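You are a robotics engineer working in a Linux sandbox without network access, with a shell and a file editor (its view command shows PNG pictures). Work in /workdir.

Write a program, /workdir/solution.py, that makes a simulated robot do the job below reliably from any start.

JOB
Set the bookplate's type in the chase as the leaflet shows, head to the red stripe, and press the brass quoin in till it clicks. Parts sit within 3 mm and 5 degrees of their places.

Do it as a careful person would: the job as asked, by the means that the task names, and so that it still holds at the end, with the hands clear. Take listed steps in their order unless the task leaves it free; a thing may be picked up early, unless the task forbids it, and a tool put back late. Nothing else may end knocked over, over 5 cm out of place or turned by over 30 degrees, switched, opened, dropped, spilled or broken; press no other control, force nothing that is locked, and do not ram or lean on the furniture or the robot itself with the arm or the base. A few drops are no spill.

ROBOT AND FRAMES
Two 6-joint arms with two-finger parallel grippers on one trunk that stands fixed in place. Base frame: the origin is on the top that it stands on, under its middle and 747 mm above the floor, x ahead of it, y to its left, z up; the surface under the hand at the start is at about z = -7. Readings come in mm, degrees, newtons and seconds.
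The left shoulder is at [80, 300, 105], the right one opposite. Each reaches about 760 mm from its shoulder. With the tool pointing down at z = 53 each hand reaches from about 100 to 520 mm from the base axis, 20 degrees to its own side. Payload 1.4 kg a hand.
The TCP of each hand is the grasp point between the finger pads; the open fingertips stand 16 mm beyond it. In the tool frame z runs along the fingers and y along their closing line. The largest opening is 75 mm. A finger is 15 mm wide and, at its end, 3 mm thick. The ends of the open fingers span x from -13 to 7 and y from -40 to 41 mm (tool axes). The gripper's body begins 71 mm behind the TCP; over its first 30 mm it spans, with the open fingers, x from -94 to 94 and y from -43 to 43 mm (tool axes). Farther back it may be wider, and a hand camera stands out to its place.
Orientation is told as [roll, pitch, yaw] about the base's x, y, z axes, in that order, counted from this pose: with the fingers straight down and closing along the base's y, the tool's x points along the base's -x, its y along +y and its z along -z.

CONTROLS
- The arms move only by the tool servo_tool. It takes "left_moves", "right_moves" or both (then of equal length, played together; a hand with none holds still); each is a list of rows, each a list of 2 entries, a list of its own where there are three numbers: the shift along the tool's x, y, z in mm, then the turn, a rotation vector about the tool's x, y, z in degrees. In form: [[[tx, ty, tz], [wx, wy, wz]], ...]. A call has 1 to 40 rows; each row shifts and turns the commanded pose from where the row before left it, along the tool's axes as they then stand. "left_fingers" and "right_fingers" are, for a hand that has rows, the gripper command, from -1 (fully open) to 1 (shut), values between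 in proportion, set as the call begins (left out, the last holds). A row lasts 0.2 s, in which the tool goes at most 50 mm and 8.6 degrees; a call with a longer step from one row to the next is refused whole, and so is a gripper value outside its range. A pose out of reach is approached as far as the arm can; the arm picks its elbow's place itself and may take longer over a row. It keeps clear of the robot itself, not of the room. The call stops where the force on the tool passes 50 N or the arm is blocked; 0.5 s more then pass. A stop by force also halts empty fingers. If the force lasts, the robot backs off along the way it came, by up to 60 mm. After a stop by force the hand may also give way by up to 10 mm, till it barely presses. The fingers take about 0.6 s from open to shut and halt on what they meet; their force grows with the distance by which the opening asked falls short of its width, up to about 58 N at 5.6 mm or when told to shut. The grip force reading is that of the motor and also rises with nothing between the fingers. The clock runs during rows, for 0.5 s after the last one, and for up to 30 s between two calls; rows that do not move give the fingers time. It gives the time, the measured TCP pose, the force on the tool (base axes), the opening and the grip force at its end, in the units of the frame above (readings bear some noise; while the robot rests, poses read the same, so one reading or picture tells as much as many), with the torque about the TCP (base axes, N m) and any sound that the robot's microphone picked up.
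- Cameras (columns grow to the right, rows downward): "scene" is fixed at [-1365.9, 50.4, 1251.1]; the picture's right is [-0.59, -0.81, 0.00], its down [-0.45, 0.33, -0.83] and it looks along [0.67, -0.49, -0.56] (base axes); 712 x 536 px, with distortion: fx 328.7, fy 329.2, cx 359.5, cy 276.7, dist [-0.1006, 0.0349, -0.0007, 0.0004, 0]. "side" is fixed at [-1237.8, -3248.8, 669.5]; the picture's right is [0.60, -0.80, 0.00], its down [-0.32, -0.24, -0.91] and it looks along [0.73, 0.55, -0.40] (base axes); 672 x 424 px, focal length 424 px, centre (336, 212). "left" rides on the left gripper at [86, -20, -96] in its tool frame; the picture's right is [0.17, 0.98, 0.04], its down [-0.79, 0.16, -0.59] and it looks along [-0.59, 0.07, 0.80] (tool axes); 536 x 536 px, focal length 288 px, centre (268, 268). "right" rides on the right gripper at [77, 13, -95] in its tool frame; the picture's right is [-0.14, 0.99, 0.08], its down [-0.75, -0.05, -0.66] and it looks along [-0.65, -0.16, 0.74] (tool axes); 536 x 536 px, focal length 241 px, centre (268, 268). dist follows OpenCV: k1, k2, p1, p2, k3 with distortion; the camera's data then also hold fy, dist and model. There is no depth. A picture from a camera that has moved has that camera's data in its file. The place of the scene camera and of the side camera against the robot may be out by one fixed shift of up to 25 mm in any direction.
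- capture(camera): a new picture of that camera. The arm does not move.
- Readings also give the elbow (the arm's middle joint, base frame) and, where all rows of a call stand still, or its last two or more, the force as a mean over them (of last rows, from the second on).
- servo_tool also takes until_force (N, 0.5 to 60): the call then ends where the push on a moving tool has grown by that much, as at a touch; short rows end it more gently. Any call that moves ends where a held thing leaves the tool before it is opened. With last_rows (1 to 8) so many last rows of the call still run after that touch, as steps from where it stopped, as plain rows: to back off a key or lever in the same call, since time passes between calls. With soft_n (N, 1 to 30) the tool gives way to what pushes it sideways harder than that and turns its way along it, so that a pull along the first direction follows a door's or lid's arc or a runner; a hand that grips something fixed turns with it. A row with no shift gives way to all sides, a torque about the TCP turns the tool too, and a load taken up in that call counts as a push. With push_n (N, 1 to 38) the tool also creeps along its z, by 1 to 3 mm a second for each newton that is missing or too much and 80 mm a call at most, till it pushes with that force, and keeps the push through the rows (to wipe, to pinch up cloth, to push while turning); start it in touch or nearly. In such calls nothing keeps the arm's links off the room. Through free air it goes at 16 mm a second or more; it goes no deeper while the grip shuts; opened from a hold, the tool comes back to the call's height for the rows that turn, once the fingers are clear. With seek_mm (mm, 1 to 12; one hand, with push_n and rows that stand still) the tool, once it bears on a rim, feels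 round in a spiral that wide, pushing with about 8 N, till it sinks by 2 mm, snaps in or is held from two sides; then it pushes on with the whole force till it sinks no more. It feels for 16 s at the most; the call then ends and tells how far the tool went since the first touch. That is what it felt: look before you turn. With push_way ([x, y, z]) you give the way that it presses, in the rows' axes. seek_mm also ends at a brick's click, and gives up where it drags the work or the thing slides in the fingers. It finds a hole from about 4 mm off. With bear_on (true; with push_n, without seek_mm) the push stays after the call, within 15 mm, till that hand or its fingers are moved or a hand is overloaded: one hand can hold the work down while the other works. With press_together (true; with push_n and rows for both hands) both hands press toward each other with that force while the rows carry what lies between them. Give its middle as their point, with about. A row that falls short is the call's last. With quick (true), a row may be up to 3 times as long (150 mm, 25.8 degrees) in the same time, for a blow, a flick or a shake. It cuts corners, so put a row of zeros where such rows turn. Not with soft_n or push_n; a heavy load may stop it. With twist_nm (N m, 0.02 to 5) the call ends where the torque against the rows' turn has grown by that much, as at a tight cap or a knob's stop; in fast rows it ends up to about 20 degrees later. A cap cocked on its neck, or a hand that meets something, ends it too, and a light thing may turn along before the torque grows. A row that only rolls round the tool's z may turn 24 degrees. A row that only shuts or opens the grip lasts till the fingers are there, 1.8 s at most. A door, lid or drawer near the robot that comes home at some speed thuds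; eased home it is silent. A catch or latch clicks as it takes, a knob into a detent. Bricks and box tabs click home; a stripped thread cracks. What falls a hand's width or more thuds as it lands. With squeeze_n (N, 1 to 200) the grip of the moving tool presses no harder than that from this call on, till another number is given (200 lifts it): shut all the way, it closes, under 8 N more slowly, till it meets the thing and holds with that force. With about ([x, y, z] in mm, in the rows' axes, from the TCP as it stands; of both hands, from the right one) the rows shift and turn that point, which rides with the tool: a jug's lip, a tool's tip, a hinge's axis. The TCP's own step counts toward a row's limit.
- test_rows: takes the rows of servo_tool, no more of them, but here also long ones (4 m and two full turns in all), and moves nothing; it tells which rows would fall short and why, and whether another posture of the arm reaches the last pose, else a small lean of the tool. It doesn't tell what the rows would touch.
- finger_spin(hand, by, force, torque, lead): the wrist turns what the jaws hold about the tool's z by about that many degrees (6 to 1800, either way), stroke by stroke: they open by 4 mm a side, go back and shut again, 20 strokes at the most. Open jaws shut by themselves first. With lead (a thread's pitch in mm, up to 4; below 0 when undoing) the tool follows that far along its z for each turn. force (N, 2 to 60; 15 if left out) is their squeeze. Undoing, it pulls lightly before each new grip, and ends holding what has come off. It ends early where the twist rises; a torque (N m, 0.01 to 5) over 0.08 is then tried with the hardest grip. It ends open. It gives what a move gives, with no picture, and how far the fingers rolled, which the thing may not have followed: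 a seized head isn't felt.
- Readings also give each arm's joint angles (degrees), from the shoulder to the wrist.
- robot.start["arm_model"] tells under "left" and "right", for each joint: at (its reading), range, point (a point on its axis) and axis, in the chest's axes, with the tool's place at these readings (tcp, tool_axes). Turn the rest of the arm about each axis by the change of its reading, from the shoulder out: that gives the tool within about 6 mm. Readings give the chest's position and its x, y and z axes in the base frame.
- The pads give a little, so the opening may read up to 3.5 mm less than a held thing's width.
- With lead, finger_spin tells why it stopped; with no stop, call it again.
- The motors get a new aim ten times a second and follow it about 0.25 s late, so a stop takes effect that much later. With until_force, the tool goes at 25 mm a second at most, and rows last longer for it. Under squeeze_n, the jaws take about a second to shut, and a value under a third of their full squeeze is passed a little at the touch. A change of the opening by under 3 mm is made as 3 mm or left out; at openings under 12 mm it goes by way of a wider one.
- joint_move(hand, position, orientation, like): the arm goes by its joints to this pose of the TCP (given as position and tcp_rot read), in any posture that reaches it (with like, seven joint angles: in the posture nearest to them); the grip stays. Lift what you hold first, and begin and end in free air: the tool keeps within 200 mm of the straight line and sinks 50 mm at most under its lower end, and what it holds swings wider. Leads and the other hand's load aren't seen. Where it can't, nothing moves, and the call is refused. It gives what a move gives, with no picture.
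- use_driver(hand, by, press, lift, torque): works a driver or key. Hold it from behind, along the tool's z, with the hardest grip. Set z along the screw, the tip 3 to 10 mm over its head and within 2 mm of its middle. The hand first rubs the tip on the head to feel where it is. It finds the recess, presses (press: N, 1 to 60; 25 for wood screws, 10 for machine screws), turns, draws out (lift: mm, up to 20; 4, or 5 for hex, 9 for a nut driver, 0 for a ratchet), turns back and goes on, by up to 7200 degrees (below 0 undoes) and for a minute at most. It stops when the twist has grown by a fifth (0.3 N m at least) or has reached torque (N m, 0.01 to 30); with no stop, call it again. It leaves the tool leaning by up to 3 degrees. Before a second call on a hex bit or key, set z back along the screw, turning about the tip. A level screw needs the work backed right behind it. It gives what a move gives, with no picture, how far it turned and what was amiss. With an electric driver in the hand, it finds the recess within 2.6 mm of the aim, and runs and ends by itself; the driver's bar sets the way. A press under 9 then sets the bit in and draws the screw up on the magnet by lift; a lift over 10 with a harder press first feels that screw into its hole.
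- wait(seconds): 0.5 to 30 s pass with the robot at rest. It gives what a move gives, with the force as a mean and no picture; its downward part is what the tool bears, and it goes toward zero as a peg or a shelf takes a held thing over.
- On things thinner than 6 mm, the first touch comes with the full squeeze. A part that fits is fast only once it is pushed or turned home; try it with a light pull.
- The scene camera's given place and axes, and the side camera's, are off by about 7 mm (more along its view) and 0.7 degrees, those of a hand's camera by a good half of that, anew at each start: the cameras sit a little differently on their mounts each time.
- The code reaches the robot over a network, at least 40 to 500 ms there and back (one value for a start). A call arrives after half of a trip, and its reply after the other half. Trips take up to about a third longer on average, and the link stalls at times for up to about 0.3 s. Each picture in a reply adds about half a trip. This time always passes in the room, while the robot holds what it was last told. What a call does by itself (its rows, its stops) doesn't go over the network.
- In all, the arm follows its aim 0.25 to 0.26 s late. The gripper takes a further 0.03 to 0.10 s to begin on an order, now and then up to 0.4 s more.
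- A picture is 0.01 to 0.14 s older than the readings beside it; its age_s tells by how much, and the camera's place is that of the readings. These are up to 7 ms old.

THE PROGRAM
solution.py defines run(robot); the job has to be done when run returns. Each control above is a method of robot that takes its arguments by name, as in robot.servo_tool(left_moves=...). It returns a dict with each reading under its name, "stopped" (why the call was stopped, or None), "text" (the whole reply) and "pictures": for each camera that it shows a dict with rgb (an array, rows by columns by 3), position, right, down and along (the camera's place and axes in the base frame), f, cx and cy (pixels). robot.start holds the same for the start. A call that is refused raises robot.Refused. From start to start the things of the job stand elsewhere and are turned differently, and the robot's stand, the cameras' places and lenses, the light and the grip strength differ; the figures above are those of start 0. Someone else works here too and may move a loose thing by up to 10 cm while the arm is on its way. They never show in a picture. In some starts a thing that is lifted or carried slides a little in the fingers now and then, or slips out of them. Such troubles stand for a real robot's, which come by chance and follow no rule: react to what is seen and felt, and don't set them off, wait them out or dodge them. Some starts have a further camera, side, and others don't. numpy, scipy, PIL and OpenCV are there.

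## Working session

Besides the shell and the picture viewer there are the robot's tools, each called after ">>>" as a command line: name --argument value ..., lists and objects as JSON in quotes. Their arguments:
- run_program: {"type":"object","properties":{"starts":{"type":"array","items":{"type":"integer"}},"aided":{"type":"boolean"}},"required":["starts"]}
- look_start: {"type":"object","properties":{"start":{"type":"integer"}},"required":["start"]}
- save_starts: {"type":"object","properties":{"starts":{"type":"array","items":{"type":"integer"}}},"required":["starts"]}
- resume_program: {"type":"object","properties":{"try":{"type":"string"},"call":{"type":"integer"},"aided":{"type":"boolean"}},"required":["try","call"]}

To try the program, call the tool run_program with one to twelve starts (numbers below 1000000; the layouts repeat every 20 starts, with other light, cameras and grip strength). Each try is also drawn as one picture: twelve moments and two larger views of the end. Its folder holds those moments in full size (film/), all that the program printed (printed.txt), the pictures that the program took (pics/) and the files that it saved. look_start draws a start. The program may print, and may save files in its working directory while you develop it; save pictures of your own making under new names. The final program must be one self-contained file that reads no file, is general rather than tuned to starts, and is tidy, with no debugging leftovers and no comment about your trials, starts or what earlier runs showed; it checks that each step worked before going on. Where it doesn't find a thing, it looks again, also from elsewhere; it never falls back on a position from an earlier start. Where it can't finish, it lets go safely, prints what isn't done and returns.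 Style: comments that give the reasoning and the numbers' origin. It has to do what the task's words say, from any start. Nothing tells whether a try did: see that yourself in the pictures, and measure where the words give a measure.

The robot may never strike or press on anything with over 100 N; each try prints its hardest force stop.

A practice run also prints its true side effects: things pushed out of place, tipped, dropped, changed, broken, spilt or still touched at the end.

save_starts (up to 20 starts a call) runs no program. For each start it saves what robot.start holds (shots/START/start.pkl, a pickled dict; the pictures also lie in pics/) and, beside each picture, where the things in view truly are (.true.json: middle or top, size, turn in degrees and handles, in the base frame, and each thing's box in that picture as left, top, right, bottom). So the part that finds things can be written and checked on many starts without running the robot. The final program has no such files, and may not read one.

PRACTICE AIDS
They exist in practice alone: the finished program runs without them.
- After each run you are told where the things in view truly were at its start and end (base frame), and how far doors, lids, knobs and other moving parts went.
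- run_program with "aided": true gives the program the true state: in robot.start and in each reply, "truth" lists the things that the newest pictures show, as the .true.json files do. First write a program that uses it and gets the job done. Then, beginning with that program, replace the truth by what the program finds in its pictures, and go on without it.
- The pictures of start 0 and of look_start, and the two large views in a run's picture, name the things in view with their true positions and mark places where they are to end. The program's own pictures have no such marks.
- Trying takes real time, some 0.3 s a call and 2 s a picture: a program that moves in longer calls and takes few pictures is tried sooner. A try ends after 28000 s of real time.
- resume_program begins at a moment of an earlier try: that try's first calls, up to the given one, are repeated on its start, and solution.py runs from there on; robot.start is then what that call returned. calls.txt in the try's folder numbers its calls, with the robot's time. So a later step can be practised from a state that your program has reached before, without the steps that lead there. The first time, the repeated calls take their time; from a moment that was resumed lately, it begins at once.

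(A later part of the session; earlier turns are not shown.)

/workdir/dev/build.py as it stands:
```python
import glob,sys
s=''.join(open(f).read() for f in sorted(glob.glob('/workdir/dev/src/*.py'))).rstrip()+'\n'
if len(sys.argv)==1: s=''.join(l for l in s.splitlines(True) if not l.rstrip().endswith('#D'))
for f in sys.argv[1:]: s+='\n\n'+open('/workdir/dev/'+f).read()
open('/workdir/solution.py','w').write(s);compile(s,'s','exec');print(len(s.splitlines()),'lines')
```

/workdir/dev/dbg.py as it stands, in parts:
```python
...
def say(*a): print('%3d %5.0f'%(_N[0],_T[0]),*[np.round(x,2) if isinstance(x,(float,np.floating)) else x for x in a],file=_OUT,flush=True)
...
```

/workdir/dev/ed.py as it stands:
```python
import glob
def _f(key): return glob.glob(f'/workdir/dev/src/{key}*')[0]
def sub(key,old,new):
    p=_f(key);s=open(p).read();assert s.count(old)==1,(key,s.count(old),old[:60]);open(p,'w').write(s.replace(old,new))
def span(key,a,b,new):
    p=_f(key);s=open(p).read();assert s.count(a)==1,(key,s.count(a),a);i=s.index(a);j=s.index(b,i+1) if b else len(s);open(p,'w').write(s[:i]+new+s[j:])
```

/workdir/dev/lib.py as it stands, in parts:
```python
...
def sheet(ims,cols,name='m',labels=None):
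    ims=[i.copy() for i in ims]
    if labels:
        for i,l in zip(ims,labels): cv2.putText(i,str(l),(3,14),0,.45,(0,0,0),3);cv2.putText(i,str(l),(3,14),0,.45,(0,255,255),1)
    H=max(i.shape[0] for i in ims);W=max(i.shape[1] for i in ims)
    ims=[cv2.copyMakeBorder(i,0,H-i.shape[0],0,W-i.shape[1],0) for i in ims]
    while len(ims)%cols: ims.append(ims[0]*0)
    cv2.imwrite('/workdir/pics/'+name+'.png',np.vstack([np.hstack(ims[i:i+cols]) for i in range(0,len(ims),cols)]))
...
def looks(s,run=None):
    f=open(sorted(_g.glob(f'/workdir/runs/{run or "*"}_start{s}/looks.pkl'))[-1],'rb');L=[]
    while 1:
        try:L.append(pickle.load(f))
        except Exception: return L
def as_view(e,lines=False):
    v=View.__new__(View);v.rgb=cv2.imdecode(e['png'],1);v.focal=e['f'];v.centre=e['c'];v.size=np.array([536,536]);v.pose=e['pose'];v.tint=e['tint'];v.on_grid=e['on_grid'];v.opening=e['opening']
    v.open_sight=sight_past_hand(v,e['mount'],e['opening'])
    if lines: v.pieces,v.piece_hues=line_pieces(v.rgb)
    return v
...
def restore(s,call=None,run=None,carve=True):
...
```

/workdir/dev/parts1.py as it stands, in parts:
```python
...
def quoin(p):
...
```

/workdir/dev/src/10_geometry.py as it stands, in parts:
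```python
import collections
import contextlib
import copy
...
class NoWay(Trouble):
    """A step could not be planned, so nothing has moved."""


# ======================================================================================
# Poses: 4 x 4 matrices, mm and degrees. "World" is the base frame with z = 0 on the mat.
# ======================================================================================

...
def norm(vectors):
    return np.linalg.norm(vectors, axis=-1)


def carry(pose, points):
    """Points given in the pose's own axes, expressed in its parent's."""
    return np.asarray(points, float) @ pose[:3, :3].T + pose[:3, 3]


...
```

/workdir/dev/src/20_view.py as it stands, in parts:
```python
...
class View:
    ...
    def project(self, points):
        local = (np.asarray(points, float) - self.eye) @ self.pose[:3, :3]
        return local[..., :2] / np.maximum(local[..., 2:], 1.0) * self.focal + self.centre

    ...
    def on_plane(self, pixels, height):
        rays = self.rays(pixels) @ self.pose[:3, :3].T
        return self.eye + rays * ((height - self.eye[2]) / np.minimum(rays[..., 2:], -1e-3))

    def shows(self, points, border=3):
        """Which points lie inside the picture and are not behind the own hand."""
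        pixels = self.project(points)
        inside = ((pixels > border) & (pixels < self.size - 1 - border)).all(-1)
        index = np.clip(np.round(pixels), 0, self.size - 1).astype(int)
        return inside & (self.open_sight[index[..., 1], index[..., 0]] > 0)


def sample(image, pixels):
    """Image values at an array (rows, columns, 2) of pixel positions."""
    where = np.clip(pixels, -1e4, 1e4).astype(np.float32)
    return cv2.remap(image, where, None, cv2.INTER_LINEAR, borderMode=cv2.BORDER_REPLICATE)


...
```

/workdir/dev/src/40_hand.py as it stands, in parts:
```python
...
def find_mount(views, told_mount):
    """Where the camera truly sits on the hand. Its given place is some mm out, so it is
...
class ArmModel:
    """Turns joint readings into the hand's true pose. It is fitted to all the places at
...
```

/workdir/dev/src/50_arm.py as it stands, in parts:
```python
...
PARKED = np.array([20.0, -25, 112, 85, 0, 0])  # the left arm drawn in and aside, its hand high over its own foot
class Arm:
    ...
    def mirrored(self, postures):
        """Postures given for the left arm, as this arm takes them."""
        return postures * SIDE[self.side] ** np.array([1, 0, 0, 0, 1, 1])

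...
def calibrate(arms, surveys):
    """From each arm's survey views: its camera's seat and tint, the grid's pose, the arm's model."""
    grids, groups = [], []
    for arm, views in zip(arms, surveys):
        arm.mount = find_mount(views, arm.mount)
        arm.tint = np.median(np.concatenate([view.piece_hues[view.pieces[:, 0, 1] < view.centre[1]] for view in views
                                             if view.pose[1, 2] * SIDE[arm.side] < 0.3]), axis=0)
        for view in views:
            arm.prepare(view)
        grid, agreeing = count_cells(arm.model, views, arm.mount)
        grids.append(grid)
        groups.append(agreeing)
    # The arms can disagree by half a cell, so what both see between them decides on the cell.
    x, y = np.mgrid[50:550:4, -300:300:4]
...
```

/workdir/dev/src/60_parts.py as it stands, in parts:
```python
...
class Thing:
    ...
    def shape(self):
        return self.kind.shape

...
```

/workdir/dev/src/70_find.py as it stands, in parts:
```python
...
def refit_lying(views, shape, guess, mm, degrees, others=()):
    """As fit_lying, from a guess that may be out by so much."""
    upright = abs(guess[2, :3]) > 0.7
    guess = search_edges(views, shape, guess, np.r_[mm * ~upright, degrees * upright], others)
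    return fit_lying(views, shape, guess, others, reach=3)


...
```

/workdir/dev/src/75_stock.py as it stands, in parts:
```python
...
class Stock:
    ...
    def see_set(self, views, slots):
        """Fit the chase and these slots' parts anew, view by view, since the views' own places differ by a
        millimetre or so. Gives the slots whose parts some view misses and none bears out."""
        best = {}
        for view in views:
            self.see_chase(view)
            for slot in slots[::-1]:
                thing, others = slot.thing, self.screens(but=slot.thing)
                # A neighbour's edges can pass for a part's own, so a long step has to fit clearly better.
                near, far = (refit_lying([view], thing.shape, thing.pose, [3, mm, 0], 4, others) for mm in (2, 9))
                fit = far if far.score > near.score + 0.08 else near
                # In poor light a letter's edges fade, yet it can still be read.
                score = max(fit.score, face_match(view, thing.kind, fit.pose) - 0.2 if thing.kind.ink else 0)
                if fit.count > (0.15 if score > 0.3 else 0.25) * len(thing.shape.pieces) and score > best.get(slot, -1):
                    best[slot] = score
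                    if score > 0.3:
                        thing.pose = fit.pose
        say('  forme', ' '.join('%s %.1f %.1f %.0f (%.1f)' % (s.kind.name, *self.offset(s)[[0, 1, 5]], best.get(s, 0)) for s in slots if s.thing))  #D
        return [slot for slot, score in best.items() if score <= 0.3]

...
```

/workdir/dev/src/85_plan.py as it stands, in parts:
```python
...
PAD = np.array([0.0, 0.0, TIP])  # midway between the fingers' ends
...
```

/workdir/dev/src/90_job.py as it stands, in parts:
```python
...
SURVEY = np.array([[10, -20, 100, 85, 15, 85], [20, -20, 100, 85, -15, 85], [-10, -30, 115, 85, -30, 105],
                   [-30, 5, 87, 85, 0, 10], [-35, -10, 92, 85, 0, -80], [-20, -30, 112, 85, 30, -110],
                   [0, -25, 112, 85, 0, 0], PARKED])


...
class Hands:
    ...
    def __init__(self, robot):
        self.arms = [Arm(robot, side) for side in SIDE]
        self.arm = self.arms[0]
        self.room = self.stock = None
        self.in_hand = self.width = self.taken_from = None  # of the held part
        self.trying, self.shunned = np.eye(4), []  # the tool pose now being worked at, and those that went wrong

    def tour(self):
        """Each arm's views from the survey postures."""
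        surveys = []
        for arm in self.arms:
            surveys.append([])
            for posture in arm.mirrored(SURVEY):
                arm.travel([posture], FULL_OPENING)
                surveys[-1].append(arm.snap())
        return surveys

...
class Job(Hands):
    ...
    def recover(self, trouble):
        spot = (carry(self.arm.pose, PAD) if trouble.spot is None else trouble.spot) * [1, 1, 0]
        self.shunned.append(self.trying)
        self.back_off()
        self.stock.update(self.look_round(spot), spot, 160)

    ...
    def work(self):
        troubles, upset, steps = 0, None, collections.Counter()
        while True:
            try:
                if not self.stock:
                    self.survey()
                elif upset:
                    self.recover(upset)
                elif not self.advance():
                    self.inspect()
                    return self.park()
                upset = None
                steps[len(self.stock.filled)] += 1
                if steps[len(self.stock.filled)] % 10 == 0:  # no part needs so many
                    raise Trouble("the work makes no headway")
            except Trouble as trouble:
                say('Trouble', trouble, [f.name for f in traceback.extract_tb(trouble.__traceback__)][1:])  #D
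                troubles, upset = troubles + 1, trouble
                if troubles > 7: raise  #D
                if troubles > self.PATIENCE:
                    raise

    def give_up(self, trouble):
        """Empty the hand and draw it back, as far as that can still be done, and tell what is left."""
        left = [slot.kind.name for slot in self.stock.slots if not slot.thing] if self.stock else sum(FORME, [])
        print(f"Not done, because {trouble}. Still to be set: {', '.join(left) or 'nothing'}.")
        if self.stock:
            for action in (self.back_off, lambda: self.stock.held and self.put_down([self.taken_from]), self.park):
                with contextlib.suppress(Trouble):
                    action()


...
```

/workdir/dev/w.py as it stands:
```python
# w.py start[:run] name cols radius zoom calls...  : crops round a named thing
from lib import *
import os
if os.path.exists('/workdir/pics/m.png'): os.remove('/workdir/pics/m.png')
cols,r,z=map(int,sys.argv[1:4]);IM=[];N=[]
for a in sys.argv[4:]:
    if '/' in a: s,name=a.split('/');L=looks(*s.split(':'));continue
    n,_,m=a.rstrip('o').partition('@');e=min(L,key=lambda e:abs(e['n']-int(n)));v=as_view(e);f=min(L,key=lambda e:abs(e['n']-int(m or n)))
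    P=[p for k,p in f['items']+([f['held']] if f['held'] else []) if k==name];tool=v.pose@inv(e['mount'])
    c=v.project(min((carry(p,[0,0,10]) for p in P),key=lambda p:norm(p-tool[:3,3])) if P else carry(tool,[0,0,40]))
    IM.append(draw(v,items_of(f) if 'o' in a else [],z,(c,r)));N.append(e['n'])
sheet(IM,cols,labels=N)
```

```bash
cd /workdir/dev; cat > e1.py <<'EOF'
from ed import *
sub('75','''                # A neighbour's edges can pass for a part's own, so a long step has to fit clearly better.
                near, far = (refit_lying([view], thing.shape, thing.pose, [3, mm, 0], 4, others) for mm in (2, 9))
                fit = far if far.score > near.score + 0.08 else near
''','''                # A neighbour's edges can pass for a part's own. So a long step has to fit clearly better,
                # and there has to be room for it, which the bar takes away.
                near, far = (refit_lying([view], thing.shape, thing.pose, [3, mm, 0], 4, others) for mm in (2, 9))
                has_room = not bar.thing or slot is bar
                fit = far if has_room and far.score > near.score + 0.08 else near
''')
sub('75','''        best = {}
        for view in views:
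            self.see_chase''','''        best, bar = {}, self.slots[-2]
        for view in views:
            self.see_chase''')
EOF
python3 e1.py; python3 w.py 4 130 1 132/chase 999 134/chase 999 135/chase 999 138/chase 999 && python3 -c "
import cv2;im=cv2.imread('/workdir/pics/m.png');cv2.imwrite('/workdir/pics/m.png',cv2.resize(im,None,fx=1.4,fy=1.4))"
```

```text
(no output)
```

View /workdir/pics/m.png

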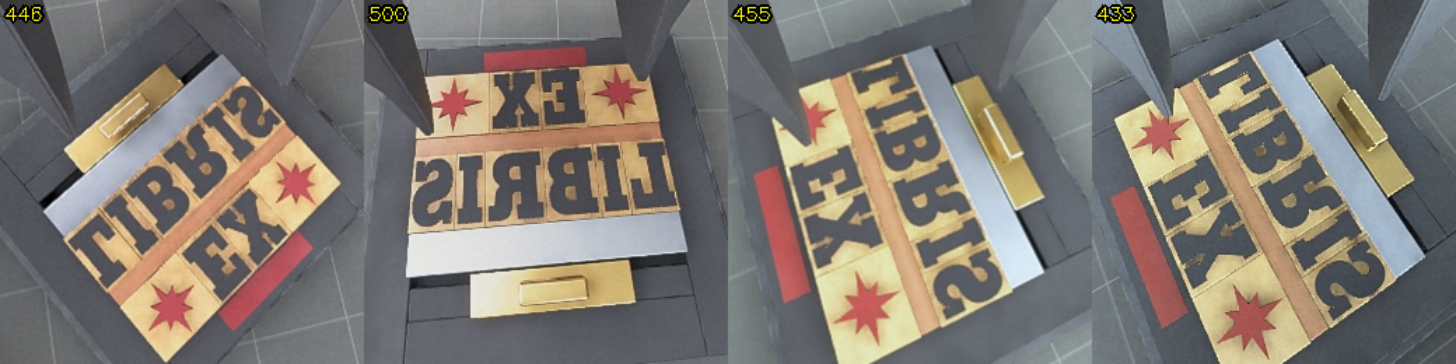

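View /workdir/runs/028_start134/film.png

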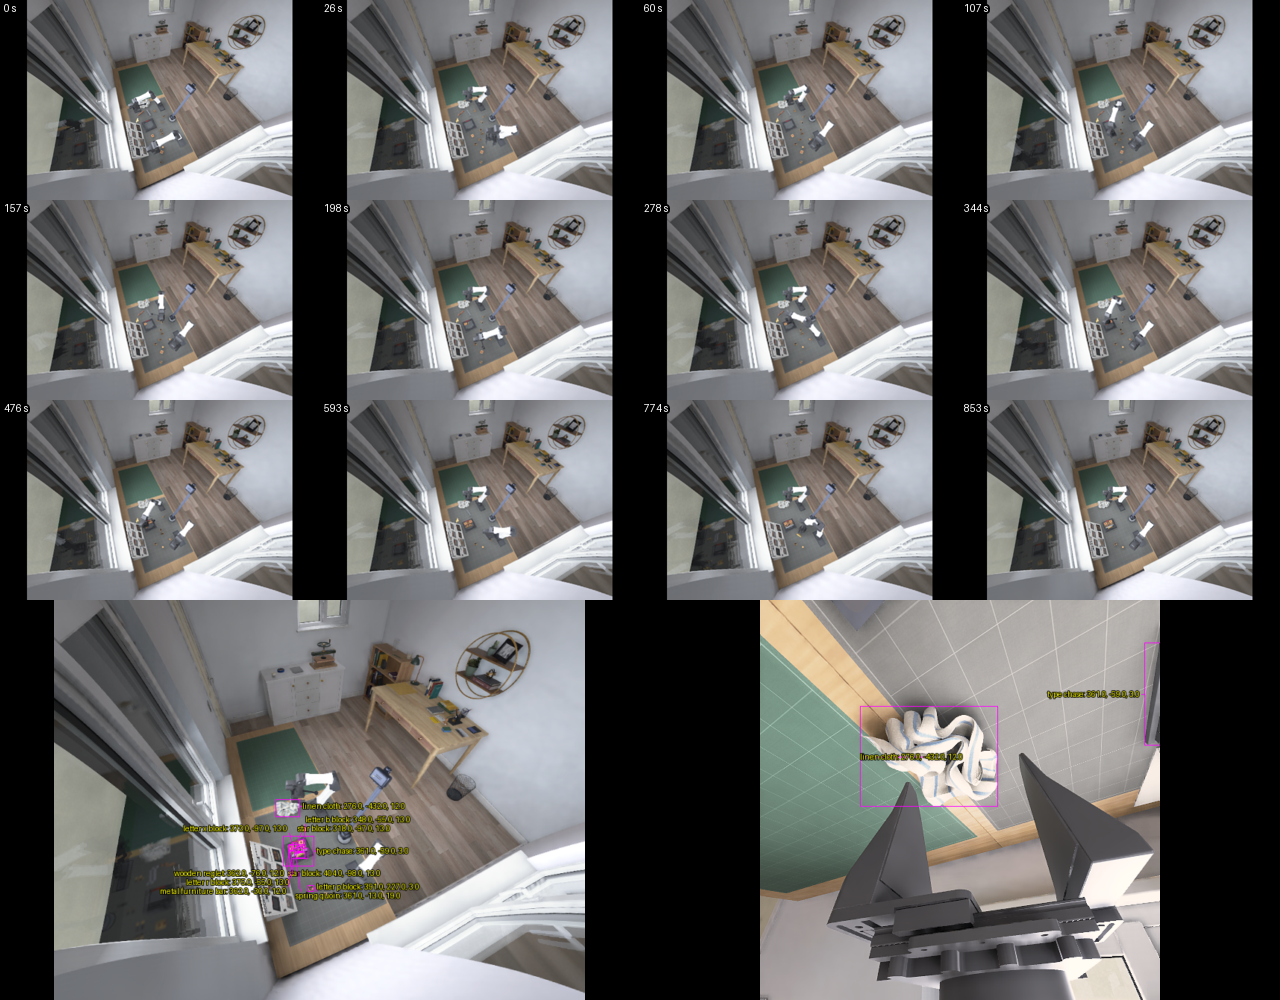

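```bash
cd /workdir; cat dev/src/20_view* dev/src/60_parts*; cat dev/lint.py
```

```text
# ======================================================================================
# Pictures, and the cutting mat's grid as a measuring target
# ======================================================================================

# The grey mat is ruled in 13 by 19 cells over 680 by 960 mm (measured against the arms' travel).
GRID_PITCH = np.array([680 / 13, 960 / 19])
GRID_HEIGHT = 0.6  # things stand this much lower than the ruling seems to lie


class View:
    """One picture. `pose` is the camera's (x right, y down, z along) in the world."""

    def __init__(self, picture):
        self.rgb = np.ascontiguousarray(picture["rgb"], np.uint8)
        self.focal = float(picture["f"])
        self.centre = np.array([picture["cx"], picture["cy"]], float) - 0.5  # counted in pixel middles
        self.size = np.array(self.rgb.shape[1::-1])
        u, _, v = np.linalg.svd(np.c_[picture["right"], picture["down"], picture["along"]])
        self.told_pose = shift(*picture["position"])
        self.told_pose[:3, :3] = u @ v
        self.pose = self.told_pose
        self.open_sight = np.ones(self.rgb.shape[:2], np.uint8)  # 0 where the own hand hides the room
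        self.tint = np.zeros(2)  # the hue in which this camera shows the grey mat
        self.pieces, self.piece_hues = line_pieces(self.rgb)
        self.on_grid = False

    @property
    def eye(self):
        return self.pose[:3, 3]

    def edges(self):
        return edge_field(self.rgb, 1.0, 0.04)

    def yellow(self):
        """High on bare wood and low on both the black and the red ink, even where that gleams."""
        return self.rgb @ np.float32([0, 1, -0.5])

    def project(self, points):
        local = (np.asarray(points, float) - self.eye) @ self.pose[:3, :3]
        return local[..., :2] / np.maximum(local[..., 2:], 1.0) * self.focal + self.centre

    def rays(self, pixels):
        """Directions in the camera's own axes."""
        slope = (np.asarray(pixels, float) - self.centre) / self.focal
        return np.concatenate([slope, np.ones(slope.shape[:-1] + (1,))], -1)

    def on_plane(self, pixels, height):
        rays = self.rays(pixels) @ self.pose[:3, :3].T
        return self.eye + rays * ((height - self.eye[2]) / np.minimum(rays[..., 2:], -1e-3))

    def shows(self, points, border=3):
        """Which points lie inside the picture and are not behind the own hand."""
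        pixels = self.project(points)
        inside = ((pixels > border) & (pixels < self.size - 1 - border)).all(-1)
        index = np.clip(np.round(pixels), 0, self.size - 1).astype(int)
        return inside & (self.open_sight[index[..., 1], index[..., 0]] > 0)


def sample(image, pixels):
    """Image values at an array (rows, columns, 2) of pixel positions."""
    where = np.clip(pixels, -1e4, 1e4).astype(np.float32)
    return cv2.remap(image, where, None, cv2.INTER_LINEAR, borderMode=cv2.BORDER_REPLICATE)


def hue(rgb):
    """Red against green and green against blue, as logarithms: these hardly change with the light."""
    levels = np.log(np.float32(rgb) + 12)
    return levels[..., :2] - levels[..., 1:]


def ridge_points(rgb):
    """Pixels on thin light lines with the same ground to either side: mask, exact places, normals."""
    grey = cv2.GaussianBlur(np.log(rgb.mean(2, dtype=np.float32) + 20), (0, 0), 1.1)
    first, second = np.float32([[-0.5, 0, 0.5]]), np.float32([[1, -2, 1]])
    gx, gy, xx, yy = (cv2.filter2D(grey, -1, k) for k in (first, first.T, second, second.T))
    xy = cv2.filter2D(gx, -1, first.T)
    a, b = (cv2.GaussianBlur(v, (0, 0), 1.0) for v in (yy - xx, -2 * xy))
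    angle = 0.5 * np.arctan2(b, a)
    nx, ny = np.cos(angle), np.sin(angle)
    bend = -(xx * nx * nx + 2 * xy * nx * ny + yy * ny * ny)
    to_crest = (gx * nx + gy * ny) / np.maximum(bend, 1e-6)
    pixels, normal = np.dstack(np.indices(grey.shape)[::-1]), np.dstack([nx, ny])
    one, other = sample(grey, pixels - 3.5 * normal), sample(grey, pixels + 3.5 * normal)
    rise = grey - np.maximum(one, other)
    # The thresholds lie just over the grain; the lines are 3 to 20 % lighter than the mat.
    mask = ((bend > 0.003) & (abs(to_crest) < 0.7) & (rise > 0.012)
            & (abs(one - other) < 0.03 + 0.5 * rise) & (np.hypot(a, b) > 0.0015))
    mask[:4] = mask[-4:] = mask[:, :4] = mask[:, -4:] = False
    return mask, pixels + to_crest[..., None] * normal, angle


def line_pieces(rgb):
    """Straight pieces of thin light lines, as (count, 2 ends, 2) pixels, and their hues."""
    mask, places, angle = ridge_points(rgb)
    runs = []
    for direction in np.arange(8) * np.pi / 8:
        alike = mask & (np.cos(2 * (angle - direction)) > 0.72)
        _, labels, stats, _ = cv2.connectedComponentsWithStats(alike.astype(np.uint8))
        for label in 1 + np.nonzero(stats[1:, 4] >= 12)[0]:
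            x, y, w, h = stats[label, :4]
            rows, columns = np.nonzero(labels[y:y + h, x:x + w] == label)
            runs.append((rows + y, columns + x))
    used = np.zeros(mask.shape, bool)
    pieces, colours = [], []
    for run in sorted(runs, key=lambda r: -len(r[0])):
        if used[run].mean() > 0.3:
            continue
        middle = places[run].mean(0)
        spread, axes = np.linalg.eigh(np.cov((places[run] - middle).T))
        half = np.sqrt(3 * spread[1]) * axes[:, 1]
        if spread[0] < 0.35**2 and norm(half) > 5.5:
            used[run] = True
            pieces.append([middle - half, middle + half])
            colours.append(rgb[run].mean(0))
    return np.reshape(pieces, (-1, 2, 2)), hue(np.reshape(colours, (-1, 3)))


def steep_pieces(view, pose):
    """Rays to the ends of the grey line pieces that the camera looks down on, and their lengths.
    (The green mat next door has a ruling of its own, and wood has a grain.)"""
    rays = view.rays(view.pieces)
    steep = ((rays @ pose[2, :3]) / norm(rays)).max(1, initial=-1) < -0.35
    steep &= norm((view.piece_hues - view.tint) / [0.12, 0.25]) < 1
    steep &= view.open_sight[tuple(np.round(view.pieces.mean(1)).astype(int).T[::-1])] > 0
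    return rays[steep], norm(view.pieces[steep, 0] - view.pieces[steep, 1])


def search_grid(view, guess):
    """A first camera pose in the grid's axes, from a guess that may be 8 degrees and a
    fifth of the height out. It holds but for quarter turns and whole cells; of those it
    takes the nearest to the guess."""
    rays, length = steep_pieces(view, guess)
    if len(rays) < 8:
        return None
    planes = np.cross(rays[:, 0], rays[:, 1])
    planes /= norm(planes)[:, None]
    # With the right tilt all lines run along two directions that are square to each other.
    best = (0.0, guess)
    for a, b in itertools.product(np.arange(-8.0, 8.1), repeat=2):
        tilted = from_vector([0, 0, 0, a, b, 0]) @ guess
        heading = np.degrees(np.arctan2(planes @ tilted[1, :3], planes @ tilted[0, :3]))
        votes = np.exp(-(wrap(heading[:, None] - heading, 90) / 1.2) ** 2) @ length
        if votes.max() > best[0]:
            best = (votes.max(), turn(2, -wrap(heading[votes.argmax()], 90)) @ tilted)
    normals = planes @ best[1][:3, :3].T
    family, each = (abs(normals[:, 1]) > abs(normals[:, 0])).astype(int), np.arange(len(rays))
    fair = abs(normals[each, 1 - family]) < 0.04

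    def askew(vector):
        return ((normals @ from_vector(np.r_[0, 0, 0, vector])[:3, :3].T)[each, 1 - family] * length)[fair]

    fix = least_squares(lambda v: np.r_[askew(v), 0.1 * v], np.zeros(3), loss="cauchy", f_scale=0.3).x
    pose = from_vector(np.r_[0, 0, 0, fix]) @ best[1]
    # At the right height the lines repeat with the pitch; their phase gives the position.
    world = rays @ pose[:3, :3].T
    slope = (world[each, :, family] / -world[..., 2]).mean(1)
    heights = guess[2, 3] * np.arange(0.8, 1.2, 0.002)
    waves = np.array([(length * fair * (family == k)) @ np.exp(2j * np.pi * np.outer(slope, heights) / GRID_PITCH[k])
                      for k in (0, 1)])
    peak = abs(waves).sum(0).argmax()
    phase = -np.angle(waves[:, peak]) / (2 * np.pi) * GRID_PITCH
    pose[:3, 3] = *(guess[:2, 3] + wrap(phase - guess[:2, 3], GRID_PITCH)), heights[peak]
    return pose


def refine_on_grid(view, start, trust):
    """Camera pose in the grid's axes from a start within a few mm, and the length of the
    lines that bear it out (pixels, in the poorer direction). `trust` is the start's
    spread (mm, degrees); it decides where the lines leave something open."""
    rays, length = steep_pieces(view, start)
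    if len(rays) < 6:
        return start, 0.0
    each, pose = np.arange(len(rays)), start
    stiffness = 1 / np.repeat(trust, 3) ** 2
    for scale in (6.0, 3.0, 1.5, 0.8, 0.4, 0.3, 0.3):  # pixels; narrowing sheds the strays
        world = rays @ pose[:3, :3].T
        ends = pose[:2, 3] + world[..., :2] * (pose[2, 3] / -world[..., 2:])
        family = abs(ends[:, 0] - ends[:, 1]).argmin(1)
        line = np.round(ends[each, :, family].mean(1) / GRID_PITCH[family]) * GRID_PITCH[family]
        # Each line spans a plane with the eye; a piece's ends should lie in it.
        plane = np.zeros((len(rays), 3))
        plane[each, family], plane[:, 2] = pose[2, 3], line - pose[family, 3]
        pixels = (view.focal / norm(plane @ pose[:3, :2]))[:, None]
        miss = (world * plane[:, None]).sum(2) * pixels
        by_shift = np.zeros(world.shape)
        by_shift[each, :, family], by_shift[..., 2] = -world[..., 2], world[each, :, family]
        slopes = np.concatenate([by_shift, np.radians(np.cross(world, plane[:, None]))], 2) * pixels[..., None]
        # A piece of 30 pixels is placed to about 0.2 pixels.
        weight = length / 30 / (1 + (miss**2).max(1) / scale**2) ** 2 / max(0.2, scale / 3) ** 2
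        moved = np.r_[pose[:3, 3] - start[:3, 3], to_vector(pose @ inv(start))[3:]]
        step = np.linalg.solve(np.einsum("n,nki,nkj->ij", weight, slopes, slopes) + np.diag(stiffness),
                               -np.einsum("n,nki,nk->i", weight, slopes, miss) - stiffness * moved)
        pose = shift(*pose[:3, 3]) @ from_vector(step) @ shift(*-pose[:3, 3]) @ pose
    good = abs(miss).max(1) < 0.7
    return pose, min(length[good & (family == k)].sum() for k in (0, 1))


# ======================================================================================
# The parts. All sizes were measured by fitting these models to pictures of the things,
# and hold for a chase of 188 mm; the whole set scales with the chase.
# A part's axes, and the chase's: x along the line, y to the head, z up from its underside.
# ======================================================================================

BLOCK_LENGTH, BLOCK_HEIGHT, INK_HEIGHT = 34.2, 21.55, 23.5
# Each block's width and the outline of its mirrored letter (ink to the right of the way;
# holes after a bar). F and P are not in the bookplate; they are known so as to be left alone.
BLOCKS = {
    "star": (37.5, "0,17.1 2.2,5.2 8.7,8.7 5.2,2.2 17.2,0 5.2,-2.2 8.7,-8.7 2.2,-5.2 0,-17.1 -2.2,-5.2 "
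                   "-8.7,-8.7 -5.2,-2.2 -17.2,0 -5.2,2.2 -8.7,8.7 -2.2,5.2"),
    "E": (24.1, "-10.5,15 10.4,15 10.3,8.4 8.1,8.4 8.1,-8.4 10.3,-8.4 10.4,-15 -10.4,-15 -10.4,-2.2 -5.6,-2.2 "
                "-5.1,-8.5 0.5,-8.6 0.5,-3.1 -3.5,-3.1 -3.5,3.6 0.5,3.6 0.5,8.6 -5.1,8.5 -5.6,3.1 -10.5,3.1"),
    "X": (27.1, "-10.9,15 -2.6,15 -2.6,8.7 -3.6,8.6 -1.9,4.1 0.6,8.6 -0.3,8.5 -0.4,15 11.4,15 11.3,8.4 9.5,8.4 "
                "4.9,1.1 10.1,-8.5 11.8,-8.4 11.9,-15 2.8,-15 2.9,-8.7 4.7,-8.6 2.1,-3.2 -1.1,-8.7 0.6,-8.8 "
                "0.7,-15 -12,-15 -11.8,-8.5 -10.1,-8.4 -4.7,0.3 -9,8.4 -10.8,8.4"),
    "L": (22.6, "-3.1,15 9.6,15 9.4,8.5 7.5,8.5 7.5,-8.4 9.4,-8.4 9.6,-15 -9.6,-15 -9.6,-1.5 -5.1,-1.5 "
                "-4.5,-8.5 0,-8.5 0,8.5 -3,8.5"),
    "I": (14.1, "-5.5,15 5.5,15 5.4,8.4 3.4,8.4 3.4,-8.4 5.4,-8.4 5.5,-15 -5.5,-15 -5.4,-8.4 -3.4,-8.4 "
                "-3.4,8.4 -5.4,8.4"),
    "B": (25.6, "11.2,15 11,8.4 8.9,8.4 8.9,-8.5 11,-8.5 11.2,-15 -3.1,-15 -7.7,-13.9 -10.5,-10.7 -11.2,-6 "
                "-10.3,-2.1 -8.2,0.5 -10.1,3 -10.9,7 -10,11.2 -7.3,14 -3,15 "
                "| -1.7,8.6 -3.1,6.9 -3.1,4.8 -1.7,3.1 1.5,3 1.5,8.6 "
                "| -1.9,-2.5 -3.6,-4.3 -3.5,-6.8 -1.9,-8.6 1.5,-8.7 1.5,-2.4"),
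    "R": (28.6, "12.7,15 12.6,8.5 10.3,8.5 10.3,-8.5 12.7,-8.5 12.8,-15 0.4,-15 0.5,-8.4 2.4,-8.4 2.4,-3 "
                "-0.5,-3.1 -1.6,-4.9 -1.9,-11 -3.3,-13.9 -6,-15 -12.8,-15 -12.7,-8.5 -10.1,-8.5 -9.6,-3.2 "
                "-7.8,0 -10.1,2.8 -11,7 -9.9,11.4 -6.9,14.1 -3.1,15 "
                "| -1,8.6 -2.6,6.9 -2.7,4.5 -1.2,2.6 2.4,2.4 2.4,8.7"),
    "S": (21.2, "-8.5,14.4 -5.1,14.3 -4.6,12.4 -1.5,14.4 2,15.1 5.9,13.8 8.2,10.8 9.2,6.5 8.8,1.9 6.9,-1.8 "
                "3.4,-3.7 -1.1,-5.2 -2.4,-7.3 -1.1,-9.6 2.1,-9 4.6,-5 8.9,-4.7 8.9,-14.4 5.5,-14.4 4.9,-12.4 "
                "1.9,-14.4 -1.6,-15.1 -5.7,-14 -8.3,-10.8 -9.1,-6 -8.5,-1.2 -6.5,2.2 -2.8,4 1.2,5.5 2.4,7.5 "
                "1.2,9.5 -1.7,9 -4,5.4 -8.5,5"),
    "F": (20.0, "-8.3,15 8.3,15 8.3,8.3 6.4,8.3 6.4,-8.5 8.3,-8.5 8.3,-15 -2.8,-15 -2.8,-8.5 0.4,-8.5 0.4,-3.2 "
                "-2.6,-3.2 -2.6,3.5 0.4,3.5 0.4,8.4 -4.3,8.4 -4.3,2.4 -8.3,2.4"),
    "P": (30.0, "13.4,15 13.4,8.3 10.6,8.3 10.6,-8.5 13.4,-8.5 13.4,-15 -3.6,-15 -3.6,-8.5 1.5,-8.5 1.5,-4.2 "
                "-4.5,-3.8 -9.8,-1.8 -12.5,1.5 -13.3,5.7 -12.3,10 -9.3,13.3 -4,15 "
                "| -2,8.3 -4,6.5 -4,4.2 -2,2.4 1.6,2.1 1.6,8.5"),
}
# The forme as the leaflet shows it from above, stripe at the top, in the order of its steps.
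FORME = [["star", "X", "E", "star"], ["reglet"], ["S", "I", "R", "B", "I", "L"], ["bar"], ["quoin"]]


def corners(low, high):
    return np.array(list(itertools.product(*zip(low, high))), float)


def centred(width, length, height, bottom=0.0):
    return np.array([[-width / 2, -length / 2, bottom], [width / 2, length / 2, height]])


class Kind:
    """A sort of part at this start's size: its edges with and without the letter, its bounds, and the
    box that it is held by."""

    def __init__(self, name, body, scale, ink=()):
        shape = copy.deepcopy(body)
        top = (shape.pieces[:, 0, 2] > BLOCK_HEIGHT - 0.1) & bool(ink)
        shape.pieces[top, 4, :2] = shape.pieces[top, 2:4, :2].sum(1)  # a block's top is lighter than what is round it
        for outline in ink:
            for a, b in zip(outline, np.roll(outline, -1, axis=0)):
                # The letter's flanks are dark too, so on the near side its outline lies at their foot.
                inward = np.array([b[1] - a[1], a[0] - b[0], 0]) / norm(b - a)
                for height, facing in ((BLOCK_HEIGHT, -inward), (INK_HEIGHT, inward + [0, 0, 0.2])):
                    shape.line([*a, height], [*b, height], (facing, facing), inward, step=3)
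        self.name, self.body, self.shape = name, body.scaled(scale), shape.scaled(scale)
        self.bounds = np.array([self.shape.pieces[:, 0].min(0), self.shape.pieces[:, 0].max(0)])
        self.size = self.bounds[1] - self.bounds[0]
        self.handle = self.shape.boxes[-1]
        self.ink = [outline * scale for outline in ink]
        self.either_way = name in ("star", "I", "reglet", "bar", "quoin")  # the same after a half turn

    def seated(self, pose):
        """Turned as in this pose, but centred over the origin and resting on z = 0."""
        points = carry(pose, corners(*self.bounds))
        return shift(*-points.mean(0)[:2], -points[:, 2].min()) @ pose

    def rests(self):
        """The ways in which it can lie, upright first; the others are half turns of these."""
        return [self.seated(pose) for pose in (np.eye(4), turn(0, 90), turn(1, 90))[:3 if self.ink else 2]]

    def stands(self):
        """The ways in which it can be put down, upright first. The hand can turn a part far only about the
        fingers' closing line, so one that lies on the wrong face is righted by way of a third."""
        turns = [(0, 0), (0, 90), (0, -90), (1, 90), (1, -90)][:3 if self.name == "quoin" else 5]
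        return [self.seated(turn(*way)) for way in turns]

    def half_turns(self, pose):
        """This pose, and those with the same outline in which the letter or the tab points another way."""
        middle = shift(*self.body.boxes[0].mean(0))
        axes = (0, 1, 2) if self.ink else (1,) if self.name == "quoin" else ()
        poses = [pose] + [pose @ middle @ turn(axis, 180) @ inv(middle) for axis in axes]
        lowest = [carry(way, corners(*self.bounds))[:, 2].min() for way in poses]
        return [shift(z=lowest[0] - low) @ way for way, low in zip(poses, lowest)]

    @functools.cache
    def face(self, step):
        """Points over a block's top and a rim round it, and how light they should look."""
        half = np.ceil((self.size[:2] / 2 + 1.5) / step).astype(int)
        x, y = np.meshgrid(*((np.arange(-n, n) + 0.5) * step for n in half))
        fine = np.full((8 * len(x), 8 * len(x.T)), 0.3, np.float32)
        for outlines, level in (([corners(*self.bounds)[[0, 2, 6, 4], :2]], 1), (self.ink, 0)):
            cv2.fillPoly(fine, [np.int32((outline / step + half) * 8) for outline in outlines], level)
        picture = cv2.resize(cv2.GaussianBlur(fine, (0, 0), 4), x.shape[::-1], interpolation=cv2.INTER_AREA)
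        return np.dstack([x, y, 0 * x + self.size[2] - 1]), picture  # halfway up the letter


def make_block(name, scale):
    width, text = BLOCKS[name]
    ink = [np.array([point.split(",") for point in outline.split()], float) for outline in text.split("|")]
    return Kind(name, Shape().box(*centred(width, BLOCK_LENGTH, BLOCK_HEIGHT), step=3), scale, ink)


def make_kinds(scale):
    kinds = {name: make_block(name, scale) for name in BLOCKS}
    for name, thickness in (("reglet", 9.0), ("bar", 17.1)):
        kinds[name] = Kind(name, Shape().box(*centred(126.2, thickness, 20.1)), scale)
    # The quoin's body tapers over its lowest 5 mm; on it stands a tab to hold it by.
    quoin, profile = Shape(), np.array([[-6.1, 0], [-8.1, 5], [-8.1, 20.1], [8.1, 20.1], [8.1, 5], [6.1, 0]])
    sides = np.roll(profile, -1, axis=0) - profile
    normals = np.c_[np.zeros(6), -sides[:, 1], sides[:, 0]] / norm(sides)[:, None]
    for i, (point, side) in enumerate(zip(profile, sides)):
        if i not in (1, 4):
            quoin.line([-35.1, *point], [35.1, *point], normals[[i - 1, i]])
        for end in (-1, 1):
            quoin.line([35.1 * end, *point], [35.1 * end, *point + side], (normals[i], (end, 0, 0)), step=3)
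    quoin.solid(*centred(70.2, 16.2, 20.1, bottom=4)).box(*centred(28, 7.8, 34.2, bottom=20.1), step=3)
    kinds["quoin"] = Kind("quoin", quoin, scale)
    return kinds


class Chase:
    """A frame on a plate. At its foot two shoulders leave a pocket for the quoin."""

    def __init__(self, pose=np.eye(4), scale=1.0):
        self.pose, self.scale = pose, scale
        floor, rim, wall, head, shoulder, pocket = 11.15, 23.05, 64.1, 56.15, -44.0, 36.25
        self.floor, self.rim, self.wall, self.head, self.shoulder = scale * np.array([floor, rim, wall, head, shoulder])
        shape = Shape().box(*centred(187.6, 171.7, floor), step=6).box(*centred(171.3, 155.4, rim, floor), step=6)
        shape.boxes = shape.boxes[:1]
        right = np.array([[pocket, -head], [pocket, shoulder], [wall, shoulder], [wall, head]])
        inside = np.r_[right, right[::-1] * [-1, 1]]
        for a, b in zip(inside, np.roll(inside, -1, axis=0)):
            inward = np.r_[a[1] - b[1], b[0] - a[0], 0] / norm(b - a)
            shape.line([*a, rim], [*b, rim], ((0, 0, 1), inward), step=5)
            shape.line([*a, floor], [*b, floor], (inward, inward), step=6)
        self.stripe = np.array([[-30.3, 60.85, rim], [30.3, 60.85, rim], [30.3, 73.4, rim], [-30.3, 73.4, rim]])
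        for a, b in zip(self.stripe, np.roll(self.stripe, -1, axis=0)):
            shape.line(a, b)
        for sign, solid in itertools.product((-1, 1), ([[0, head, 0], [85.6, 77.7, rim]],
                                                       [[0, -head, 0], [85.6, -77.7, rim]],
                                                       [[wall, -head, 0], [85.6, head, rim]],
                                                       [[pocket, -head, 0], [wall, shoulder, rim]])):
            shape.solid(*np.sort(np.multiply(solid, [sign, 1, 1]), axis=0))
        self.shape, self.stripe = shape.scaled(scale), self.stripe * scale
        self.type_top = (floor + INK_HEIGHT) * scale

    def covers(self, point, margin=0.0):
        return (abs(carry(inv(self.pose), point)[..., :2]) < self.shape.boxes[0, 1, :2] + margin).all(-1)


class Thing:
    """A part as last seen, and how well the picture matched it."""

    def __init__(self, kind, pose, score):
        self.kind, self.pose, self.score = kind, pose, score
        self.lead = 0.0  # by how much the near views have, in sum, matched this pose better than its half turn

    @property
    def shape(self):
        return self.kind.shape

    @property
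    def middle(self):
        return carry(self.pose, self.kind.bounds.mean(0))

    @property
    def corners(self):
        return carry(self.pose, corners(*self.kind.bounds))

    def distance_to(self, points):
        local = carry(inv(self.pose), points)
        return norm(local - np.clip(local, *self.kind.bounds))


import ast,builtins,symtable,sys
src=open('/workdir/solution.py').read()
top=symtable.symtable(src,'s','exec')
G={s.get_name() for s in top.get_symbols() if s.is_assigned() or s.is_imported() or s.is_namespace()}|set(dir(builtins))
used=set()
def walk(t):
    for s in t.get_symbols():
        if s.is_global() and s.is_referenced():
            used.add(s.get_name())
            if s.get_name() not in G: print('undefined',s.get_name(),'in',t.get_name())
        if t.get_type()=='function' and s.is_local() and not s.is_referenced() and not s.get_name().startswith(('_','.')) and s.get_name()!='self' and not any(s.get_name() in [x.get_name() for x in c.get_symbols()] for c in t.get_children()): print('unused',s.get_name(),'in',t.get_name())
    for c in t.get_children(): walk(c)
walk(top)
for s in top.get_symbols():
    if not s.is_referenced() and s.get_name() not in used and s.get_name()!='run': print('unused global',s.get_name())
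tree=ast.parse(src)
defs={}
for n in ast.walk(tree):
    if isinstance(n,ast.FunctionDef): defs.setdefault(n.name,[]).append(n)
attrs={n.attr for n in ast.walk(tree) if isinstance(n,ast.Attribute) and isinstance(n.ctx,ast.Load)}
names={n.id for n in ast.walk(tree) if isinstance(n,ast.Name)}
for k in defs:
    if k not in attrs|names and not k.startswith('__') and k!='run': print('unused def',k)
for n in ast.walk(tree):
    if isinstance(n,ast.Attribute) and isinstance(n.ctx,ast.Store) and n.attr not in attrs: print('unused attr',n.attr)
    if isinstance(n,ast.Call):
        name=n.func.attr if isinstance(n.func,ast.Attribute) else getattr(n.func,'id',None)
        if name in defs and not any(isinstance(a,ast.Starred) for a in n.args) and not any(k.arg is None for k in n.keywords):
            ok=False
            for d in defs[name]:
                a=[x.arg for x in d.args.args if x.arg!='self'];nd=len(d.args.defaults)
                given=set(a[:len(n.args)])|{k.arg for k in n.keywords}
                ok|=(len(n.args)<=len(a) or bool(d.args.vararg)) and set(a[:len(a)-nd])<=given and (given<=set(a) or bool(d.args.kwarg))
            if not ok: print('args?',name,n.lineno)
for i,l in enumerate(src.splitlines()):
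    if len(l)>125 and '#D' not in l and len(sys.argv)>1: print('long',i+1,len(l))
```

```bash
cd /workdir/dev; cat > t39.py <<'EOF'
from lib import *
IM=[]
for s in (133,138):
    J=restore(s,60);Lf=J.room.leaflet;e=np.linspace(Lf.BOARD[[0,3]],Lf.BOARD[[1,2]],480);P=carry(Lf.frame,np.linspace(e[:,0],e[:,1],670).swapaxes(0,1))
    best=np.zeros(P.shape[:2]);out=np.zeros(P.shape,np.uint8)
    V=[as_view(x) for x in looks(s) if x['on_grid']]
    V=sorted(V,key=lambda v:-v.shows(P[::20,::20]).mean()**2/norm(v.eye-P[240,335]))[:4]
    for v in V[::-1]:
        m=v.shows(P);out[m]=sample(v.rgb,v.project(P))[m]
    IM.append(out[...,::-1].copy())
sheet(IM,2)
EOF
python3 t39.py
```

```text
(no output)
```

View /workdir/pics/m.png

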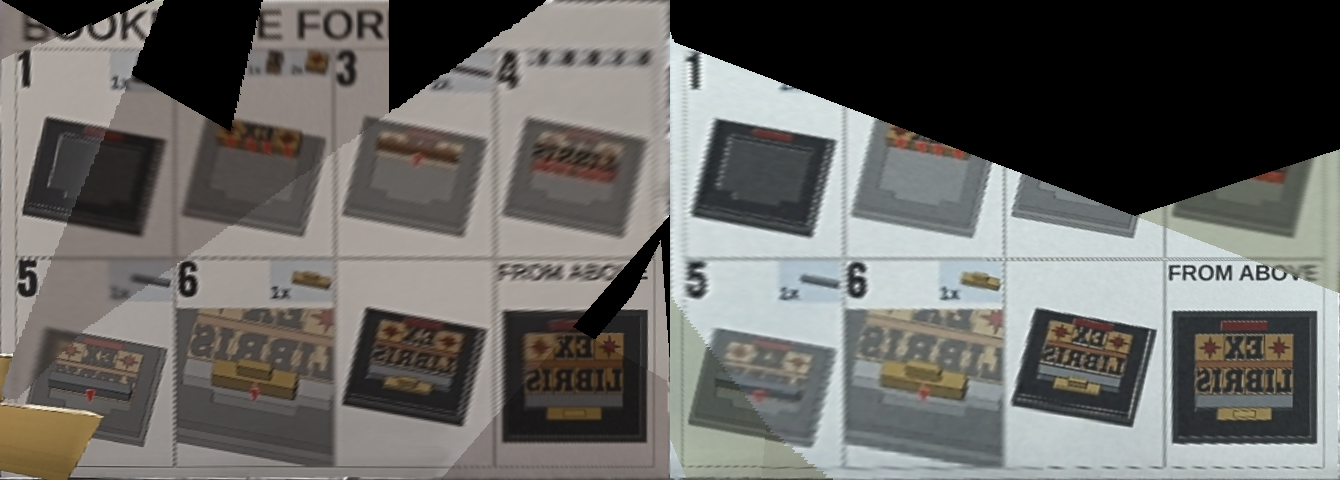

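```bash
cd /workdir/dev; cat > e1.py <<'EOF'
from ed import *
span('20','    def on_plane(','    def shows(','')
sub('60','self.floor, self.rim, self.wall, self.head, self.shoulder = scale * np.array([floor, rim, wall, head, shoulder])','self.floor, self.rim, self.head = scale * floor, scale * rim, scale * head')
sub('90','''[0, -25, 112, 85, 0, 0], PARKED])
''','''[0, -25, 112, 85, 0, 0]])
ASIDE = np.array([6, 0, 0, -8, 0, 6])  # a tour that is made again looks from elsewhere
''')
sub('90','''        surveys = []
        for arm in self.arms:
            surveys.append([])
            for posture in arm.mirrored(SURVEY):''','''        surveys, postures = [], np.r_[SURVEY + next(self.asides), [PARKED]]
        for arm in self.arms:
            surveys.append([])
            for posture in arm.mirrored(postures):''')
sub('90','''and those that went wrong
''','''and those that went wrong
        self.asides = itertools.cycle([0, ASIDE, ASIDE * [-1, 1, 1, 2, 1, -1]])
''')
sub('50','''        arm.mount = find_mount(views, arm.mount)
''','''        arm.model, arm.mount = ArmModel(arm.side), find_mount(views, arm.mount)
''')
sub('10','''    """A step could not be planned, so nothing has moved."""
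''','''    """A step could not be planned, so nothing has moved."""


# A picture with too little in it can also leave a fit without a solution; a new look mends that too.
MISHAPS = (Trouble, ValueError, IndexError, ArithmeticError, cv2.error)
''')
sub('90','''        spot = (carry(self.arm.pose, PAD) if trouble.spot is None else trouble.spot) * [1, 1, 0]
''','''        spot = getattr(trouble, "spot", None)
        spot = (carry(self.arm.pose, PAD) if spot is None else spot) * [1, 1, 0]
''')
sub('90','''            except Trouble as trouble:
                say('Trouble', trouble,''','''            except MISHAPS as trouble:
                say('Trouble', repr(trouble),''')
sub('90','''    except Trouble as trouble:
        job.give_up''','''    except MISHAPS as trouble:
        job.give_up''')
sub('90','contextlib.suppress(Trouble)','contextlib.suppress(*MISHAPS)')
sub('10','''import collections
''','''"""Set the bookplate's type in the chase as the leaflet shows it, and lock it with the quoin.

The parts fit to a millimetre, while the arms' readings are some millimetres and degrees out. So:
- The ruling of the cutting mat tells each hand camera where it truly is; that calibrates the arms.
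- The chase and the parts are found by fitting wire models to edges, and letters are read by their outlines.
- A planner chooses arm and grip. Where no one grip leads into the chase, the part goes by way of the mat.
- The last millimetres are felt: the soft arm presses each part against a wall or its neighbour.
- Each step is checked in a picture. After a trouble the hand backs off, looks round, and goes on from what it sees.
"""

import collections
''')
EOF
python3 e1.py; python3 build.py; python3 lint.py 1; python3 build.py dbg.py; python3 lint.py | grep undefined
```

```text
2414 lines
unused slope in search_grid
unused middle in fit_edges
unused normal in fit_edges
unused others in search_edges
unused own in calibrate
unused middle in half_turns
unused point in lambda
unused match in best_way
unused views in find_level
unused floor in find_level
unused others in find_level
unused allowed in find_level
unused count in find_level
unused others in find_leaning
unused y in __init__
unused line in __init__
unused but in screens
unused gone in update
unused views in read
unused but in __init__
unused lean in grip_prices
unused most in next_step
unused level in route
unused arch in genexpr
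unused robot in __init__
unused spot in look_round
unused planner in look_round
unused first in see_forme
unused planner in push_home
unused def lag
args? eye 57
args? norm 85
args? eye 1535
unused attr spot
args? eye 725
args? eye 790
args? eye 1040
args? eye 1828
args? guide 2232
args? guide 2250
args? guide 2251
args? shape 47
args? eye 412
args? eye 731
args? eye 1170
args? eye 1976
args? guide 2223
args? guide 2275
args? eye 1362
args? eye 503
args? eye 985
long 1277 126
long 1460 128
long 1499 127
2468 lines
```

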